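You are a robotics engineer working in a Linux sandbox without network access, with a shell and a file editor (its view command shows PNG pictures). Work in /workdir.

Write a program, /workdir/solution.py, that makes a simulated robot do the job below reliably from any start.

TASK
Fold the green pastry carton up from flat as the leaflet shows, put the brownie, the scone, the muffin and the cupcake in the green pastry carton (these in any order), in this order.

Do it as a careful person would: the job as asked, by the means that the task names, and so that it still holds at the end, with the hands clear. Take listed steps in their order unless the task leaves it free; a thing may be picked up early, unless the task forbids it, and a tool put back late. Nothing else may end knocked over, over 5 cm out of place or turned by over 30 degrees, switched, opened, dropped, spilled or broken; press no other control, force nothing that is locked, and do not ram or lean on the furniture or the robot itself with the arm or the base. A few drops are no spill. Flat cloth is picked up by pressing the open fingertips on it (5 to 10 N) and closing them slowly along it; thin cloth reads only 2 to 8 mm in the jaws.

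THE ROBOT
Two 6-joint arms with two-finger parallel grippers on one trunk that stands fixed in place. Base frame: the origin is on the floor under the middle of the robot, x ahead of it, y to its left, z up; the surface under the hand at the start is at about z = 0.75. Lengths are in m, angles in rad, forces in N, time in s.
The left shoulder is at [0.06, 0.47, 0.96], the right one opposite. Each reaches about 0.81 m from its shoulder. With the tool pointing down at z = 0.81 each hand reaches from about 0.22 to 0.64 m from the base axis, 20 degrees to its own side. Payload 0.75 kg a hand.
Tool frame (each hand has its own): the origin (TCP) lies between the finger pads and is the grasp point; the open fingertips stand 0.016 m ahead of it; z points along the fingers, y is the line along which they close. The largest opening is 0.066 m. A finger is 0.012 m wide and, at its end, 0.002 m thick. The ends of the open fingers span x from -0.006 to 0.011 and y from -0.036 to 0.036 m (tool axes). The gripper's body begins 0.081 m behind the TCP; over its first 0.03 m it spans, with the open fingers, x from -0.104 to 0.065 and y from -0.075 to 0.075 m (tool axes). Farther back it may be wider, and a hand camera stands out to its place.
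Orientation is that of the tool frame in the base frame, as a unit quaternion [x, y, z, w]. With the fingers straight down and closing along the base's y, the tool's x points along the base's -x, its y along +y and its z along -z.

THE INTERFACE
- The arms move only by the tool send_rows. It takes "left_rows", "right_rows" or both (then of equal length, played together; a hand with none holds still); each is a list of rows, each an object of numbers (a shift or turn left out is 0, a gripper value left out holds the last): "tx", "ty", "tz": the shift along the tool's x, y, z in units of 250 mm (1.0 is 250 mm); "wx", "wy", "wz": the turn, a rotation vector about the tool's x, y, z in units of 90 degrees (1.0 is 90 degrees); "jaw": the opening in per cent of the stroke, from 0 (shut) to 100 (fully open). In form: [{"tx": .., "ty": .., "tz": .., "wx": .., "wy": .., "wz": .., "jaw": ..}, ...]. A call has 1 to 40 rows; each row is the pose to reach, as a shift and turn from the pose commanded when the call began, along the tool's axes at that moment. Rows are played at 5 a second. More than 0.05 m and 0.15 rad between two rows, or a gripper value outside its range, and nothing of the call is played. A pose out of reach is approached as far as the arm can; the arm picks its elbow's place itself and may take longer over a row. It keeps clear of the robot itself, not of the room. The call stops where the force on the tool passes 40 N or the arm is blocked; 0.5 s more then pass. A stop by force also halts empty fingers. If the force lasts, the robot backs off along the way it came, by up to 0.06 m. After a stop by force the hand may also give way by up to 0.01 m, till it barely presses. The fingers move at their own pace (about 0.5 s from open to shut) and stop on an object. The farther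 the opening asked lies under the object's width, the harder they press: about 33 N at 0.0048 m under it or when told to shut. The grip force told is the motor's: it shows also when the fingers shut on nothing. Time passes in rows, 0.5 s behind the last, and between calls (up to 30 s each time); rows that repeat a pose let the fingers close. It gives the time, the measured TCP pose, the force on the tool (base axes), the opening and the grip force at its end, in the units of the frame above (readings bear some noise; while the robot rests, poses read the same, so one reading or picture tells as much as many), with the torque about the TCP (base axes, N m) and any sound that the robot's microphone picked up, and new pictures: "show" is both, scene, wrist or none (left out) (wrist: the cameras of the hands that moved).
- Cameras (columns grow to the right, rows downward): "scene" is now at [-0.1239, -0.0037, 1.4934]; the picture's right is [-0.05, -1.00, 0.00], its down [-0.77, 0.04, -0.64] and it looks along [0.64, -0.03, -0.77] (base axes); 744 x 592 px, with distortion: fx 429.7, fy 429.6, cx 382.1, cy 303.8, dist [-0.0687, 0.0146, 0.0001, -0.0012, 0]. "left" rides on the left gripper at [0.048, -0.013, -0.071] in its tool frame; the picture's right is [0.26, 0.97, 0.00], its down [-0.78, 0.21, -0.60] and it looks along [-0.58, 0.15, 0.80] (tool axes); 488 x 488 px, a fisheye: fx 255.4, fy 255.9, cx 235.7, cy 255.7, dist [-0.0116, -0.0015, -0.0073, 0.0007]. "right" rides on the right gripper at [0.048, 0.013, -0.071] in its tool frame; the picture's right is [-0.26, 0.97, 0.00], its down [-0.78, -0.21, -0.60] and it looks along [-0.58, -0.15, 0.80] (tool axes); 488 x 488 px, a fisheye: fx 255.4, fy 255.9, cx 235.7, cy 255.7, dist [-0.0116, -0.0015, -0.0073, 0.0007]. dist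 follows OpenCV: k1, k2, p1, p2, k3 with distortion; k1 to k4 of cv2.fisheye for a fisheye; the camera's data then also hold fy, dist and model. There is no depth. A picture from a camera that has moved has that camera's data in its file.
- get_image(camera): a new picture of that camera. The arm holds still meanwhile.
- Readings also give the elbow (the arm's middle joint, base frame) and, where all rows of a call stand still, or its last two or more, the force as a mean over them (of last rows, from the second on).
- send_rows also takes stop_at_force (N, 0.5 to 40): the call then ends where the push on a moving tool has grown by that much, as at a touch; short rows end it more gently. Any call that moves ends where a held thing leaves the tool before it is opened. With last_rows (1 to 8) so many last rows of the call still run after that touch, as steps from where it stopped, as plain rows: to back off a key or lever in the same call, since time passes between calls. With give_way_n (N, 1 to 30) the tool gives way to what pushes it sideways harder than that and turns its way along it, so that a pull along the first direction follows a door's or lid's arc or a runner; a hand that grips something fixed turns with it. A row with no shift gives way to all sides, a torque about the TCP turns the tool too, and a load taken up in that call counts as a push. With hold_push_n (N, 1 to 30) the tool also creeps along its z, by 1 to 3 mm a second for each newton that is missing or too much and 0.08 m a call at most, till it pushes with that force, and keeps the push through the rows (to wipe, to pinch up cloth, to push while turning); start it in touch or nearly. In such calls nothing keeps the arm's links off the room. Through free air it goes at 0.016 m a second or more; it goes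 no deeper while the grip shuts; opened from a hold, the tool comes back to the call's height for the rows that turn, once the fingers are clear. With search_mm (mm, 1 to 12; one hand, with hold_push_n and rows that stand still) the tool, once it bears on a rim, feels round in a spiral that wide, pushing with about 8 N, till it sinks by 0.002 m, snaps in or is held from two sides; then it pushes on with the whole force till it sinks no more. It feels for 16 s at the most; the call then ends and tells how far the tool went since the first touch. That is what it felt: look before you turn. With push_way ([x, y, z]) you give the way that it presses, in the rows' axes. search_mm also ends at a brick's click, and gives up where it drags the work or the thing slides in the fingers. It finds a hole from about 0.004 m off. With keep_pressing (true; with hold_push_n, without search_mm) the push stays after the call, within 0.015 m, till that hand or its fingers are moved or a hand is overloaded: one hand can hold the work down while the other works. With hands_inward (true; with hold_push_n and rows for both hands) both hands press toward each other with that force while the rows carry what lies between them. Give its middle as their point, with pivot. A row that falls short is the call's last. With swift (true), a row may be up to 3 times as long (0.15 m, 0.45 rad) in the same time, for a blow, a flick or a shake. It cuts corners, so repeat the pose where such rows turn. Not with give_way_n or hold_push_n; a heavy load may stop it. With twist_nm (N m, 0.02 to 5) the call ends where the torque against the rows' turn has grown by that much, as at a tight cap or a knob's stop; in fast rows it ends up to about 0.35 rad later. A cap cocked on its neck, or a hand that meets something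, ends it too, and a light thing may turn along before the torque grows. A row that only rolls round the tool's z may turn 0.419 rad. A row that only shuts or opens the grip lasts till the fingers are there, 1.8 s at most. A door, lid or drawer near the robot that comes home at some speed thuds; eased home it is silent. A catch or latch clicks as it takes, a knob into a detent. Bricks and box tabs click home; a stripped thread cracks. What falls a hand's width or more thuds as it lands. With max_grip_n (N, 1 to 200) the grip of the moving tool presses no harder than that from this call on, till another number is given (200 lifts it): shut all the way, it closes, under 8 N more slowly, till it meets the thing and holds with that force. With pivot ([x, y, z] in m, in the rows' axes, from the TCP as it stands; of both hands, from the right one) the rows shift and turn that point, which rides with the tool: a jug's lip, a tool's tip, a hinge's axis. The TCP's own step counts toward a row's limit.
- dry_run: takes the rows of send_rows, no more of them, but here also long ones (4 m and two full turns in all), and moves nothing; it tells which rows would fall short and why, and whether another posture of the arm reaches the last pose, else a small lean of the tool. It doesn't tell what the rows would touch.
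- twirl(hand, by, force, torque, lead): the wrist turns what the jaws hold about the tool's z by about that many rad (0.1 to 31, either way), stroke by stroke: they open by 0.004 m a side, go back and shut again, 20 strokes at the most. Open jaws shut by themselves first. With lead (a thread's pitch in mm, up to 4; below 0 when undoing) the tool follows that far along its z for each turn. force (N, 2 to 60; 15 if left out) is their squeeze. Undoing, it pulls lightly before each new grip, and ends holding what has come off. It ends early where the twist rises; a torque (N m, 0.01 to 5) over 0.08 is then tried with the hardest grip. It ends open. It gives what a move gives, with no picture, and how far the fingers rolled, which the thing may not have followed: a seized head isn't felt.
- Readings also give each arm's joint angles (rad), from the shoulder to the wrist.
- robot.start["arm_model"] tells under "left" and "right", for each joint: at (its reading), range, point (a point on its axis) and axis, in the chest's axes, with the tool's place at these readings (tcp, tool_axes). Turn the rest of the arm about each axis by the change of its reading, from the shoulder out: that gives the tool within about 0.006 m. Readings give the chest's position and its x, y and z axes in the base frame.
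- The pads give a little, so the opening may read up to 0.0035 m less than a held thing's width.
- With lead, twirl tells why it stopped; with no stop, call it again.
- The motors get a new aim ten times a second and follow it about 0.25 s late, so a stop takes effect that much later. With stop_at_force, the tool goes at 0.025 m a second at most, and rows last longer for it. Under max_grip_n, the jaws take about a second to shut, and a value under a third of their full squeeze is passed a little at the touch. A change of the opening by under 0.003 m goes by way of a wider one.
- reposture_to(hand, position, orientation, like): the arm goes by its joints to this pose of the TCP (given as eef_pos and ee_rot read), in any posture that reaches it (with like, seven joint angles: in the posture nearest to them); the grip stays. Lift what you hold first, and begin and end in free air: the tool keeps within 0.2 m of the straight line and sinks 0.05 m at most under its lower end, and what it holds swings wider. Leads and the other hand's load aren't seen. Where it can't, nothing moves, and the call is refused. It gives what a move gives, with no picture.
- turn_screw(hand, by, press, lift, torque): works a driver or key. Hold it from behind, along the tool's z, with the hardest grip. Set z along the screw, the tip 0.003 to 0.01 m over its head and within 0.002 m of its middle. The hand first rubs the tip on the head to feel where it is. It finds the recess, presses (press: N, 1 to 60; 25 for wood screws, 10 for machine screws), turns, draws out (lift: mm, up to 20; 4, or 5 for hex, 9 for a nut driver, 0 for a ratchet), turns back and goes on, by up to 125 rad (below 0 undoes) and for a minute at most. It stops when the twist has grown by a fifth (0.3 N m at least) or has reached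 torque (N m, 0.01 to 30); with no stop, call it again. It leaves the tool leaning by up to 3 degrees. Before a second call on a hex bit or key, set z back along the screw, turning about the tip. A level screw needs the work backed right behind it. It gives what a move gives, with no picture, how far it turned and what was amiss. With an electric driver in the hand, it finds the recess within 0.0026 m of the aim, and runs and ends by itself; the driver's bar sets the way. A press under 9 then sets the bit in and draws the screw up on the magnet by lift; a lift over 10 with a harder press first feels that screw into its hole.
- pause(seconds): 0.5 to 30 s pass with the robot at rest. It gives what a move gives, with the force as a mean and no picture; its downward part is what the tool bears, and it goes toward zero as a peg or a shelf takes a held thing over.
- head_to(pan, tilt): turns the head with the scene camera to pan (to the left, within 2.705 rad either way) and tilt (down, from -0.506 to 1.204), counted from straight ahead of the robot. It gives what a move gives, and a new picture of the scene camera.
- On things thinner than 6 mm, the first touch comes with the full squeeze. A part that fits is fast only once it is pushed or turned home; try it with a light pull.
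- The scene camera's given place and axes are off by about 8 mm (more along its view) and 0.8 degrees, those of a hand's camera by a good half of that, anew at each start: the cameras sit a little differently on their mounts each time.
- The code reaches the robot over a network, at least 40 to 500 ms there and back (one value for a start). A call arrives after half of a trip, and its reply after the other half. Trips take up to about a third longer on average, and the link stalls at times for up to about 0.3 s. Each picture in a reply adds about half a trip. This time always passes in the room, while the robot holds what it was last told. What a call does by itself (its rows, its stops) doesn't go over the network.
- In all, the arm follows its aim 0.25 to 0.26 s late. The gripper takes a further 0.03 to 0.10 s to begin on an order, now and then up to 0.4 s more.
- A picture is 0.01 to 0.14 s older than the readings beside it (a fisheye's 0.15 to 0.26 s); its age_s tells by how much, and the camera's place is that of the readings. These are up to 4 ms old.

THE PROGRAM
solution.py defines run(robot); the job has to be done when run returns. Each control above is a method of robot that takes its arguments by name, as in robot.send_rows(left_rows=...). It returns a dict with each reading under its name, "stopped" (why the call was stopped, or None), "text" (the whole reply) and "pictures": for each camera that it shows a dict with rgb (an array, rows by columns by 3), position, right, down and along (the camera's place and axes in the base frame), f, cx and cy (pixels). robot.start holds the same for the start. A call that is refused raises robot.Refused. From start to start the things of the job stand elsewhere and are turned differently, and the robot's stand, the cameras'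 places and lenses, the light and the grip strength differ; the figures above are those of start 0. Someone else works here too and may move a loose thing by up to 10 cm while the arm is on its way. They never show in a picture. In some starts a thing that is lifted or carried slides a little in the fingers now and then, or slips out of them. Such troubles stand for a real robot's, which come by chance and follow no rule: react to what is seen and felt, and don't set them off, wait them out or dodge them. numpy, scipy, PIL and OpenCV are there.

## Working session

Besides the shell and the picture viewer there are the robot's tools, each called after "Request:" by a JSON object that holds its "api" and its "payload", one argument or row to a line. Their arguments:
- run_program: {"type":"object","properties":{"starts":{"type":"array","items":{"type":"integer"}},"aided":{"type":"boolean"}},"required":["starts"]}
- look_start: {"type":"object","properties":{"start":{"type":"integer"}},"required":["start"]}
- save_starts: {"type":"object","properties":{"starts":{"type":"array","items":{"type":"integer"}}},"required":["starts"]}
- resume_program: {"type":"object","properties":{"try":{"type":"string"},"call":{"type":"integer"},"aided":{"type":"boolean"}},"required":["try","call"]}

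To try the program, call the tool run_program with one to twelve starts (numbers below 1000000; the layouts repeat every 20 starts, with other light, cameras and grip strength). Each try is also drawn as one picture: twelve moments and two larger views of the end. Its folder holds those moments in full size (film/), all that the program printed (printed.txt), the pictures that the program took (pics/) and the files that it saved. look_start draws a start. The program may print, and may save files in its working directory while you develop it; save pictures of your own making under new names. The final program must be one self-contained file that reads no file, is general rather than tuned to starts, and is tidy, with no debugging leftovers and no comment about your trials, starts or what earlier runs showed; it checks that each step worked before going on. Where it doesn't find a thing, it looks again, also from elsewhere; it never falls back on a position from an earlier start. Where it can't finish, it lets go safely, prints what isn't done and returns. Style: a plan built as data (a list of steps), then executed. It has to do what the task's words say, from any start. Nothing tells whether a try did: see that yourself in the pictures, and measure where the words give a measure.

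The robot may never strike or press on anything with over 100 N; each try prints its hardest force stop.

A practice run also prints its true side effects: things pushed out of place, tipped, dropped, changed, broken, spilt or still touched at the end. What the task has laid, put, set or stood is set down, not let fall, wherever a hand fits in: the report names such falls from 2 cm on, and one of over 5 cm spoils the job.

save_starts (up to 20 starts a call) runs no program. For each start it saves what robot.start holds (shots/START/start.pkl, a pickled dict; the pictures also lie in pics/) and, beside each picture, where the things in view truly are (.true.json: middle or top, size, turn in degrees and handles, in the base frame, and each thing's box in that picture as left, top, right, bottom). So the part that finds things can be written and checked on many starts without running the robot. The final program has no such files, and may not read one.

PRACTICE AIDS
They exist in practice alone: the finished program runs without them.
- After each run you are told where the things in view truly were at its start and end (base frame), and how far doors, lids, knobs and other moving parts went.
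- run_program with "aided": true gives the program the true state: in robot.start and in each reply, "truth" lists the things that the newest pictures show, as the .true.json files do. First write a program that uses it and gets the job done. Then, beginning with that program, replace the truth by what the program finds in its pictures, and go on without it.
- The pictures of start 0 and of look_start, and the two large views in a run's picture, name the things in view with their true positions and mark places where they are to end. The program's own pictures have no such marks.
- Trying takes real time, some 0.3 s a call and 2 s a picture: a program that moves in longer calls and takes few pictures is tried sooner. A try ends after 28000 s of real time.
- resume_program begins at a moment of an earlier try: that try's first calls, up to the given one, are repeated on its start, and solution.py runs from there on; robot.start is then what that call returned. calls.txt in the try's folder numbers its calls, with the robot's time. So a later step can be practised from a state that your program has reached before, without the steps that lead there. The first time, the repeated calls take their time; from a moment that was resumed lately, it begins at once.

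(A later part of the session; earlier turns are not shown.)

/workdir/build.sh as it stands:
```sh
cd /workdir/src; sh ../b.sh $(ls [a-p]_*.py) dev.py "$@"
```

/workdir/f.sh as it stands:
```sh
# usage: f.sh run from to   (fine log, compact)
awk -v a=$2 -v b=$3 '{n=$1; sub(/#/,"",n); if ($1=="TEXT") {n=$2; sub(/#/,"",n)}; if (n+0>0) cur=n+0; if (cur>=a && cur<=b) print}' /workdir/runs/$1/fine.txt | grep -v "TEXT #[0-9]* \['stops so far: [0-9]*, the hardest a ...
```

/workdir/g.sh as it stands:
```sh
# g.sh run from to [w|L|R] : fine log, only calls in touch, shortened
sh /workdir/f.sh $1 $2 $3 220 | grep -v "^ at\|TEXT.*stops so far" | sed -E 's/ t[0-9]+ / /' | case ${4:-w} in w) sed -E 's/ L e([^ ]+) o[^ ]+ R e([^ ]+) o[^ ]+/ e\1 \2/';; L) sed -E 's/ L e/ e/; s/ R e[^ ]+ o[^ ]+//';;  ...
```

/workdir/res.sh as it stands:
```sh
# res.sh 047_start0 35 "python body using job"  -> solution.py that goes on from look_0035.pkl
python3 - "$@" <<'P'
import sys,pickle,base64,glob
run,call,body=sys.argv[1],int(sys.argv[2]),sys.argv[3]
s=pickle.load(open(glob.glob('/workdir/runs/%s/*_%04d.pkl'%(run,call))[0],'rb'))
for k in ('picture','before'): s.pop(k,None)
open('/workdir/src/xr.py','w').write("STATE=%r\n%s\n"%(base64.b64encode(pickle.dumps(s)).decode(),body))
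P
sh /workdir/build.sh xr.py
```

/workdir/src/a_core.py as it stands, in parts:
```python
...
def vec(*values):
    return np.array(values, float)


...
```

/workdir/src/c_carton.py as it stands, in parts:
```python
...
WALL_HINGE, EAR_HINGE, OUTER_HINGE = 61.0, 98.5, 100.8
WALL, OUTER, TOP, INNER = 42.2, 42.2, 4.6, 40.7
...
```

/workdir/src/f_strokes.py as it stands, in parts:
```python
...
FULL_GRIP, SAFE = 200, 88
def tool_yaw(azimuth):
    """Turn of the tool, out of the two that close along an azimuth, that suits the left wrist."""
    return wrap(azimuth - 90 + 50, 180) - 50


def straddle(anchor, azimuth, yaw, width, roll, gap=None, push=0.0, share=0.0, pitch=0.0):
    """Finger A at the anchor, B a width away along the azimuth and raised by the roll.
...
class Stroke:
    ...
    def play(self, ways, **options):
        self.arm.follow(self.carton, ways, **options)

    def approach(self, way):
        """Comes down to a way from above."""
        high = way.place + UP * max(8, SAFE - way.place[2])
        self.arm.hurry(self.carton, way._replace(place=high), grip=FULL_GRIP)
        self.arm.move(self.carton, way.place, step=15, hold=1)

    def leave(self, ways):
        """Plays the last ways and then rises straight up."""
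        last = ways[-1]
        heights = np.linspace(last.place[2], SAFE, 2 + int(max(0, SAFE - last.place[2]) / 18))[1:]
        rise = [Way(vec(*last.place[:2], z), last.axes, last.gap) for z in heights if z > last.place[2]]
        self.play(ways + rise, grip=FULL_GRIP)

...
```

```bash
cd /workdir
cat >> src/f_strokes.py <<'E'


@dataclass
class Press(Stroke):
    """Presses on the top of a rolled end, whose tabs already stand in their slots, till they click."""

    sv: int

    def way(self, up, push=0.0):
        return straddle(vec(-25, self.sv * (OUTER_HINGE - TOP), up), 0, tool_yaw(0), 50, 0, None, push, 0.5)

    def envelope(self):
        return [self.way(up) for up in (42, SAFE)]

    def run(self):
        self.arm.heard = ""
        self.approach(self.way(52))
        self.play([self.way(48), self.way(45, 3), self.way(44, 8), self.way(43.5, 13), self.way(43.5, 13)])
        for push in (18, 23):
            if "click" not in self.arm.heard:
                self.play([self.way(43.5, push)] * 3)
        self.leave([self.way(44, 4), self.way(48)])
E
sh res.sh 054_start0 368 "def run(robot):
    job = resumed(robot); job.perform(Press(-1)); job.look(0,-1)"
```

```text
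(no output)
```

Request:
{"api": "resume_program", "payload": {
  "try": "054_start0",
  "call": 368,
  "aided": true
}}

```text
start 0: the program ran to its end; ended at 941 s after 5 calls; force stops 0; side effects: none; picture: runs/055_start0/film.png
truly, at the start (base frame, m): green pastry carton middle [0.287, 0.125, 0.751], turned -83.0 degrees; brownie middle [0.363, -0.296, 0.767], turned -105.0 degrees; green pastry carton inside top [0.291, 0.126, 0.752], turned -83.0 degrees; scone middle [0.276, -0.274, 0.77], turned -95.0 degrees; muffin middle [0.299, -0.187, 0.776], turned -90.0 degrees; cupcake middle [0.386, -0.209, 0.78], turned -100.0 degrees; sponge middle [0.53, -0.32, 0.766]; green pastry carton right outer wall middle [0.303, 0.004, 0.751], turned to 0.0 degrees (shut 90.0, open 0.0); green pastry carton right wall top middle [0.306, -0.019, 0.751], turned to 0.0 degrees (shut 90.0, open 0.0); green pastry carton right inner wall middle [0.308, -0.041, 0.751], turned to 0.0 degrees (shut 90.0, open 0.0); green pastry carton right front ear middle [0.223, -0.008, 0.751], turned to 0.0 degrees (shut 90.0, open 0.0); green pastry carton right back ear middle [0.383, 0.012, 0.751], turned to 0.0 degrees (shut 90.0, open 0.0); green pastry carton front wall middle [0.206, 0.115, 0.751], turned to 0.0 degrees (shut 90.0, open 0.0); green pastry carton back wall middle [0.369, 0.136, 0.751], turned to 0.0 degrees (shut 90.0, open 0.0); marker pen middle [0.53, -0.22, 0.759], turned -2.0 degrees; steel platter middle [0.331, -0.242, 0.755], turned -105.0 degrees
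truly, at the end (base frame, m): green pastry carton middle [0.324, 0.214, 0.751], turned -91.0 degrees; brownie middle [0.363, -0.296, 0.767], turned -105.0 degrees; green pastry carton inside top [0.328, 0.214, 0.752], turned -91.0 degrees; scone middle [0.276, -0.274, 0.77], turned -95.0 degrees; muffin middle [0.299, -0.187, 0.776], turned -90.0 degrees; cupcake middle [0.386, -0.209, 0.78], turned -100.0 degrees; green pastry carton right wall top middle [0.322, 0.115, 0.793], turned to 90.3 degrees (shut 90.0, open 0.0); green pastry carton right outer wall middle [0.322, 0.113, 0.772], turned to 89.3 degrees (shut 90.0, open 0.0); green pastry carton front wall middle [0.262, 0.215, 0.772], turned to 89.3 degrees (shut 90.0, open 0.0); green pastry carton back wall middle [0.386, 0.213, 0.772], turned to 86.8 degrees (shut 90.0, open 0.0); green pastry carton left front ear middle [0.289, 0.319, 0.771], turned to 75.2 degrees (shut 90.0, open 0.0); green pastry carton left back ear middle [0.362, 0.319, 0.772], turned to 74.0 degrees (shut 90.0, open 0.0); green pastry carton left outer wall middle [0.325, 0.336, 0.751], turned to 0.0 degrees (shut 90.0, open 0.0); order card middle [0.5, 0.05, 0.75], turned -88.0 degrees; open cake box middle [0.528, 0.205, 0.784], turned -94.0 degrees; green pastry carton left wall top middle [0.326, 0.359, 0.751], turned to 0.2 degrees (shut 90.0, open 0.0)
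truly, parts that move: green pastry carton right outer wall turns from 90 (shut) to 0 (open) degrees: 0 at the start, 0 to 90.6 on the way, 89.3 at the end; green pastry carton right wall top turns from 90 (shut) to 0 (open) degrees: 0 at the start, 0 to 90.3 on the way, 90.3 at the end; green pastry carton right inner wall turns from 90 (shut) to 0 (open) degrees: 0 at the start, 0 to 121.8 on the way, 88.7 at the end; green pastry carton right front ear turns from 90 (shut) to 0 (open) degrees: 0 at the start, 0 to 105.6 on the way, 89.5 at the end; green pastry carton right back ear turns from 90 (shut) to 0 (open) degrees: 0 at the start, 0 to 100.7 on the way, 89.5 at the end; green pastry carton front wall turns from 90 (shut) to 0 (open) degrees: 0 at the start, 0 to 91.9 on the way, 89.3 at the end; green pastry carton back wall turns from 90 (shut) to 0 (open) degrees: 0 at the start, 0 to 87.8 on the way, 86.8 at the end; green pastry carton left front ear turns from 90 (shut) to 0 (open) degrees: 75.5 at the start, 75.2 to 75.5 on the way, 75.2 at the end
```

```bash
cd /workdir; sh g.sh 055_start0 369 380 R | cut -c1-125
```

```text
 #369 n14 [-21.4 -96.9 89.1] [28.7 -96.5 89.3] w50.1 g0 F-4,4,2 W 87/89 e?/90 o89/77/102 c-0,-0,0
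 #370 n4 [-23.9 -95.5 53.5] [26.2 -95.8 53.8] w50.1 g0 F-0,-2,3 W 87/89 e?/90 o89/77/102 c-0,-0,0
 TEXT #371 ['heard: click, click']
 #371 n5 [-25.3 -93.8 42.6] [24.8 -94 42.4] w50.1 g0 F1,1,13 W 87/89 e?/90 o89/90/89 c0,0,0
 #372 n5 [-25.1 -96.9 87.1] [25 -97 86.9] w50.1 g0 F0,-0,-5 W 87/89 e?/90 o89/90/89 c-0,1,-0
 #373 n15 [18 -84.8 112] [-48 -84.6 112.4] w66.0 g0 F7,-8,-3 W 87/89 e?/90 o89/90/89 c-0,1,-0
```

```bash
cd /workdir; ls; wc -l src/*.py; cat src/a_core.py src/b_arm.py
```

```text
b.sh
build.sh
cal44.pkl
ed.py
f.sh
fake.py
fit12.pkl
g.sh
geo.py
kin.py
l.sh
lib.py
lib1.py
lib2.py
lib3.py
lib4.py
lib5.py
lib6.py
lib6_latch.py
log.txt
mod.py
mont.py
old
pics
res.sh
runs
s.sh
shots
sim.py
sim2.py
solution.py
src
start0
t1.py
t2.py
t3.py
t4.py
t5.py
v
vis0.py
  181 src/a_core.py
  190 src/b_arm.py
   61 src/c_carton.py
  159 src/d_vision.py
  108 src/dev.py
   89 src/e_room.py
  471 src/f_strokes.py
  282 src/g_job.py
   17 src/x1.py
    9 src/x2.py
    1 src/x3.py
    3 src/xr.py
 1571 total
"""Folds the flat pastry carton and packs the four pastries into it.

Lengths are in mm and angles in degrees, except for joint angles (rad).
"""
import math
import re
from collections import namedtuple
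from dataclasses import dataclass, replace

import cv2
import numpy as np
from scipy.optimize import least_squares
from scipy.spatial.transform import Rotation

# ---------------------------------------------------------------- geometry

DEG = math.pi / 180
TABLE = 750.0
EX, EY, UP = np.eye(3)
DOWN = np.diag([-1.0, 1.0, -1.0])


def sin(angle):
    return math.sin(angle * DEG)


def cos(angle):
    return math.cos(angle * DEG)


def atan2(y, x):
    return math.atan2(y, x) / DEG


def vec(*values):
    return np.array(values, float)


def heading(angle):
    return vec(cos(angle), sin(angle), 0)


def wrap(angle, period=360):
    return (angle + period / 2) % period - period / 2


def spin(vector):
    """Rotation matrix of a rotation vector (rad)."""
    return cv2.Rodrigues(np.asarray(vector, float))[0]


def spin_of(matrix):
    return Rotation.from_matrix(matrix).as_rotvec()


def turn(axis, angle):
    return spin(np.asarray(axis, float) * (angle * DEG))


class Frame:
    """A frame that lies on the table: x, y and its turn about the vertical."""

    def __init__(self, x=0.0, y=0.0, yaw=0.0):
        self.x, self.y, self.yaw = float(x), float(y), float(yaw)
        self.origin = vec(x, y, TABLE)
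        self.axes = turn(UP, yaw)

    def to_base(self, points):
        return np.asarray(points, float) @ self.axes.T + self.origin

    def from_base(self, points):
        return (np.asarray(points, float) - self.origin) @ self.axes

    def moved(self, u=0.0, v=0.0, yaw=0.0):
        return Frame(*self.to_base(vec(u, v, 0))[:2], self.yaw + yaw)


class View:
    """A picture with its lens and the place of its camera."""

    def __init__(self, picture, place=None, axes=None):
        self.picture = picture
        self.rgb = picture["rgb"]
        self.fisheye = picture["model"] == "fisheye"
        self.focus = vec(picture["f"], picture["fy"])
        self.middle = vec(picture["cx"], picture["cy"])
        self.dist = np.asarray(picture["dist"], float)
        self.place = np.asarray(picture["position"], float) * 1000 if place is None else place
        if axes is None:
            told = np.array([picture[name] for name in ("right", "down", "along")], float).T
            axes = Rotation.from_matrix(told).as_matrix()
        self.axes = axes

    def shifted(self, change):
        """The same picture, its camera moved (mm) and turned (rad) by six numbers."""
        return View(self.picture, self.place + change[:3], spin(change[3:]) @ self.axes)

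    def project(self, points):
        x, y, z = np.moveaxis((np.asarray(points, float) - self.place) @ self.axes, -1, 0)
        k = self.dist
        if self.fisheye:
            radius = np.hypot(x, y) + 1e-9
            angle = np.arctan2(radius, z)
            s = np.minimum(angle * angle, 2.0)
            scale = angle * (1 + s * (k[0] + s * (k[1] + s * (k[2] + s * k[3])))) / radius
            x, y = x * scale, y * scale
        else:
            z = np.maximum(z, 1.0)
            a, b = x / z, y / z
            s = a * a + b * b
            scale = 1 + s * (k[0] + s * (k[1] + s * k[4]))
            x = a * scale + 2 * k[2] * a * b + k[3] * (s + 2 * a * a)
            y = b * scale + 2 * k[3] * a * b + k[2] * (s + 2 * b * b)
        return np.stack([x, y], -1) * self.focus + self.middle

    def shows(self, pixels, border=4):
        height, width = self.rgb.shape[:2]
        inside = ((pixels >= border) & (pixels < vec(width, height) - 1 - border)).all(-1)
        if self.fisheye:
            inside &= np.linalg.norm(pixels - self.middle, axis=-1) < 1.06 * self.focus[0]
        return inside


def sample(image, pixels):
    """Values of an image at an array of pixel positions."""
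    flat = np.asarray(pixels, np.float32).reshape(-1, 2)
    padded = np.zeros((len(flat) // 1024 + 1, 1024, 2), np.float32)
    padded.reshape(-1, 2)[:len(flat)] = flat
    values = cv2.remap(image, padded, None, cv2.INTER_LINEAR, borderMode=cv2.BORDER_REPLICATE)
    return values.reshape((-1,) + image.shape[2:])[:len(flat)].reshape(pixels.shape[:-1] + image.shape[2:])


# -------------------------------------------------------------- kinematics

SIDE = {"left": 1, "right": -1}
UPPER_ARM, KINK, FOREARM, HAND = math.hypot(60, 300), math.atan2(60, 300), 300.0, 200.0
FLANGE_TO_TOOL = turn(EY, -90) @ DOWN
TIP = vec(3, 0, 16)
STROKE = 66.0


def shoulder(side):
    return vec(60, 470 * SIDE[side], 960)


def chain(side, q):
    """TCP, tool axes, and a point on each joint's axis with its direction."""
    a = spin(UP * q[0])
    b = a @ spin(EY * q[1])
    c = b @ spin(EY * (q[2] - math.pi / 2))
    d = c @ spin(EX * q[3])
    e = d @ spin(EY * q[4])
    f = e @ spin(EX * q[5])
    root = shoulder(side)
    elbow = root + b @ vec(60, 0, 300)
    wrist = elbow + c[:, 0] * FOREARM
    return (wrist + f[:, 0] * HAND, f @ FLANGE_TO_TOOL, np.array([root, root, elbow, wrist, wrist, wrist]),
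            np.array([UP, a[:, 1], a[:, 1], c[:, 0], d[:, 1], e[:, 0]]))


def solve(side, tcp, axes):
    """Joint angles for a pose of the TCP, or None where the arm cannot take it."""
    w = tcp - HAND * axes[:, 2] - shoulder(side)
    span = np.linalg.norm(w)
    if not 100 < span < UPPER_ARM + FOREARM - 1:
        return None
    q1 = math.atan2(w[1], w[0])
    q2 = (math.atan2(math.hypot(w[0], w[1]), w[2]) - KINK
          - math.acos((UPPER_ARM ** 2 + span ** 2 - FOREARM ** 2) / (2 * UPPER_ARM * span)))
    q3 = math.pi + KINK - math.acos((UPPER_ARM ** 2 + FOREARM ** 2 - span ** 2) / (2 * UPPER_ARM * FOREARM))
    m = (spin(UP * q1) @ spin(EY * (q2 + q3 - math.pi / 2))).T @ axes @ FLANGE_TO_TOOL.T
    q = vec(q1, q2, q3, math.atan2(m[1, 0], -m[2, 0]), math.acos(np.clip(m[0, 0], -1, 1)), math.atan2(m[0, 1], m[0, 2]))
    return q if q[1] < 1.2 and q[2] > 0.3 and 0.15 < q[4] < 2.18 and max(abs(q[3]), abs(q[5])) < 3.03 else None


def between(start, end, step, step_turn):
    """Evenly spaced poses from just after start up to end."""
    swing = spin_of(start[1].T @ end[1])
    count = max(1, math.ceil(max(np.linalg.norm(end[0] - start[0]) / step, np.linalg.norm(swing) / step_turn)))
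    return [(start[0] + (end[0] - start[0]) * k, start[1] @ spin(swing * k)) for k in np.arange(1, count + 1) / count]


# --------------------------------------------------------------------- arm

Way = namedtuple("Way", "place axes gap push at", defaults=(None, 0.0, None))
Way.__doc__ = "Point midway between the fingertips, tool axes, opening, and a downward push (N) at a point."


class Halt(Exception):
    """A move ended early or could not be made."""


class Arm:
    """Moves the true fingertips, allowing for joint offsets, joint friction and joint softness."""

    SLACK = vec(5.5, 9.5, 7.5, 2.5, 2.0, 4.0) * 1e-3
    STIFFNESS = vec(55, 240, 227, 10.4, 40, 11) * 1e3

    def __init__(self, robot, side):
        self.robot, self.side, self.reply = robot, side, robot.start
        self.offsets, self.mount, self.tip = np.zeros(6), np.zeros(6), TIP.copy()
        self.bias, self.drift = np.zeros(6), np.zeros(6)
        self.heard = ""
        self.resume()

    def resume(self):
        """Goes on from where the arm stands, as the robot does after a stop."""
        self.aim, self.jaw = self.joints, None
        self.command = (np.asarray(self.reply[self.side + "_eef_pos"], float) * 1000,
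                        Rotation.from_quat(self.reply[self.side + "_ee_rot"]).as_matrix())
        self.drift = np.zeros(6)

    @property
    def joints(self):
        q, mirror = self.reply[self.side + "_joint angles"], -SIDE[self.side]
        return vec(mirror * q[0], q[1], q[3], mirror * q[4], q[5], mirror * q[6])

    @property
    def width(self):
        return self.reply[self.side + "_width"] * 1000

    @property
    def squeeze(self):
        return self.reply[self.side + "_gripper_force"]

    @property
    def force(self):
        return np.asarray(self.reply[self.side + "_contact_force"], float)

    def pose(self, frame, joints=None):
        """Fingertips and tool axes in a frame, as read or at the given joint readings."""
        tcp, axes = chain(self.side, (self.joints if joints is None else joints) + self.offsets)[:2]
        return frame.from_base(tcp + axes @ self.tip), frame.axes.T @ axes

    def lower_finger(self, frame):
        """The lower of the two fingertips, and the direction from it to the other."""
        place, axes = self.pose(frame)
        across = axes[:, 1] * (1 if axes[2, 1] >= 0 else -1)
        return place - across * self.width / 2, across

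    def touches(self, frame, height):
        """Corrects the fingers' length, now that the lower one is known to stand at a height."""
        error = self.lower_finger(frame)[0][2] - height
        if abs(error) < 6:
            self.tip[2] = np.clip(self.tip[2] + 0.7 * error, TIP[2] - 6, TIP[2] + 6)

    def goal(self, frame):
        return self.pose(frame, self.aim)

    def joints_for(self, frame, way):
        axes = frame.axes @ way.axes
        q = solve(self.side, frame.to_base(way.place) - axes @ self.tip, axes)
        return None if q is None else q - self.offsets

    def view(self, picture, joints, offsets=None, mount=None):
        """A picture of the hand's camera, placed by the calibrated arm."""
        offsets = self.offsets if offsets is None else offsets
        mount = self.mount if mount is None else mount
        told = View(picture)
        read_tcp, read_axes = chain(self.side, joints)[:2]
        tcp, axes = chain(self.side, joints + offsets)[:2]
        seat = read_axes.T @ (told.place - read_tcp) + mount[:3]
        return View(picture, tcp + axes @ seat, axes @ spin(mount[3:]) @ read_axes.T @ told.axes)

    def _commands(self, frame, ways):
        """The poses to command so that the arm goes through the ways and presses as they ask."""
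        aim, drift, commands = self.aim, self.drift, []
        for way in ways:
            q = self.joints_for(frame, way)
            if q is None:
                raise Halt("out of reach")
            drift, aim = np.clip(drift + (q - aim) / 0.002, -1, 1), q
            share = 1 - 0.55 * min(1, abs(way.push) / 12)
            q = q - self.bias + drift * self.SLACK * vec(1, share, share, 1, 1, 1)
            if way.push:
                points, axes = chain(self.side, aim + self.offsets)[2:]
                at = frame.to_base(way.place if way.at is None else way.at)
                q = q - way.push * np.cross(axes, at - points)[:, 2] / self.STIFFNESS
            commands.append(chain(self.side, q)[:2])
        return commands, aim, drift

    def _row(self, pose, gap):
        place, axes = self.command
        values = [*axes.T @ (pose[0] - place) / 250, *spin_of(axes.T @ pose[1]) / (math.pi / 2)]
        row = dict(zip(("tx", "ty", "tz", "wx", "wy", "wz"), map(float, values)))
        if gap is not None:
            jaw = float(np.clip(gap / STROKE * 100, 0, 100))
            jaw = 0.0 if jaw < 4.9 else jaw
            if self.jaw is None or abs(jaw - self.jaw) >= 4.9:
                self.jaw = jaw
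            row["jaw"] = self.jaw
        return row

    def follow(self, frame, ways, grip=None, show=None, swift=False, **options):
        """Plays the ways, one row each. Raises Halt where the robot stops."""
        commands, aim, drift = self._commands(frame, ways)
        scale = 3 if swift else 1
        steps, last = [], self.command
        for index, (pose, way) in enumerate(zip(commands, ways)):
            steps += [(part, way.gap, index) for part in between(last, pose, 46 * scale, 0.14 * scale)]
            last = pose
        if grip is not None:
            options["max_grip_n"] = grip
        if swift:
            options["swift"] = True
        for first in range(0, len(steps), 40):
            part = steps[first:first + 40]
            if show and first + 40 >= len(steps):
                options["show"] = show
            options[self.side + "_rows"] = [self._row(pose, gap) for pose, gap, _ in part]
            try:
                self.reply = self.robot.send_rows(**options)
            except self.robot.Refused as refusal:
                raise Halt(str(refusal))
            text = self.reply["text"]
            self.heard += " ".join(re.findall(r"heard: (.*)", text)) + " "
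            stop = self.reply["stopped"] or ("out of reach" if "out of reach" in text else None)
            if stop:
                self.resume()
                row = re.search(r"row (\d+)", stop)
                done = part[min(int(row.group(1)), len(part)) - 1][2] if row else 0
                if "left the tool" in stop and all(way.push < 5 for way in ways):
                    return self.follow(frame, ways[done:], grip, show, swift)
                raise Halt(stop)
            self.command = part[-1][0]
        self.aim, self.drift = aim, drift

    def move(self, frame, place, axes=None, gap=None, step=35, hold=0, learn=True, **options):
        """Goes in a straight line, and learns how far off the joints come to rest."""
        start = self.goal(frame)
        poses = between(start, (np.asarray(place, float), start[1] if axes is None else axes), step, 0.13)
        self.follow(frame, [Way(*pose, gap) for pose in poses + poses[-1:] * hold], **options)
        if learn:
            self.learn()

    def hurry(self, frame, way, hold=0, **options):
        """Goes swiftly through free air, slowing toward the end, by way of the wrist's own range of turn."""
        start, end = self.aim, self.joints_for(frame, way)
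        if end is None:
            raise Halt("out of reach")
        first = self.goal(frame)[0]
        count = 2 + math.ceil(max(np.linalg.norm(way.place - first) / 70, np.abs(end - start).max() / 0.36))
        ways = []
        for k in np.sin(np.arange(1, count + 1) / count * math.pi / 2):
            axes = self.pose(frame, start + (end - start) * k)[1]
            ways.append(Way(first + (way.place - first) * k, axes, way.gap))
        self.follow(frame, ways + ways[-1:] * hold, swift=True, **options)
        self.learn()

    def learn(self):
        self.bias = self.bias + 0.6 * (self.joints - self.aim)

    def reposture(self, frame, way):
        """Goes by the joints, which also makes the commanded pose known exactly."""
        q = self.joints_for(frame, way)
        if q is None:
            raise Halt("out of reach")
        tcp, axes = chain(self.side, q)[:2]
        mirror = -SIDE[self.side]
        like = [mirror * q[0], q[1], 0.0, q[2], mirror * q[3], q[4], mirror * q[5]]
        try:
            self.reply = self.robot.reposture_to(
                hand=self.side, position=list(map(float, tcp / 1000)), like=list(map(float, like)),
                orientation=list(map(float, Rotation.from_matrix(axes).as_quat())))
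        except self.robot.Refused as refusal:
            raise Halt(str(refusal))
        self.resume()
        if self.reply["stopped"]:
            raise Halt(self.reply["stopped"])
        self.aim, self.command, self.bias = q, (tcp, axes), np.zeros(6)
```

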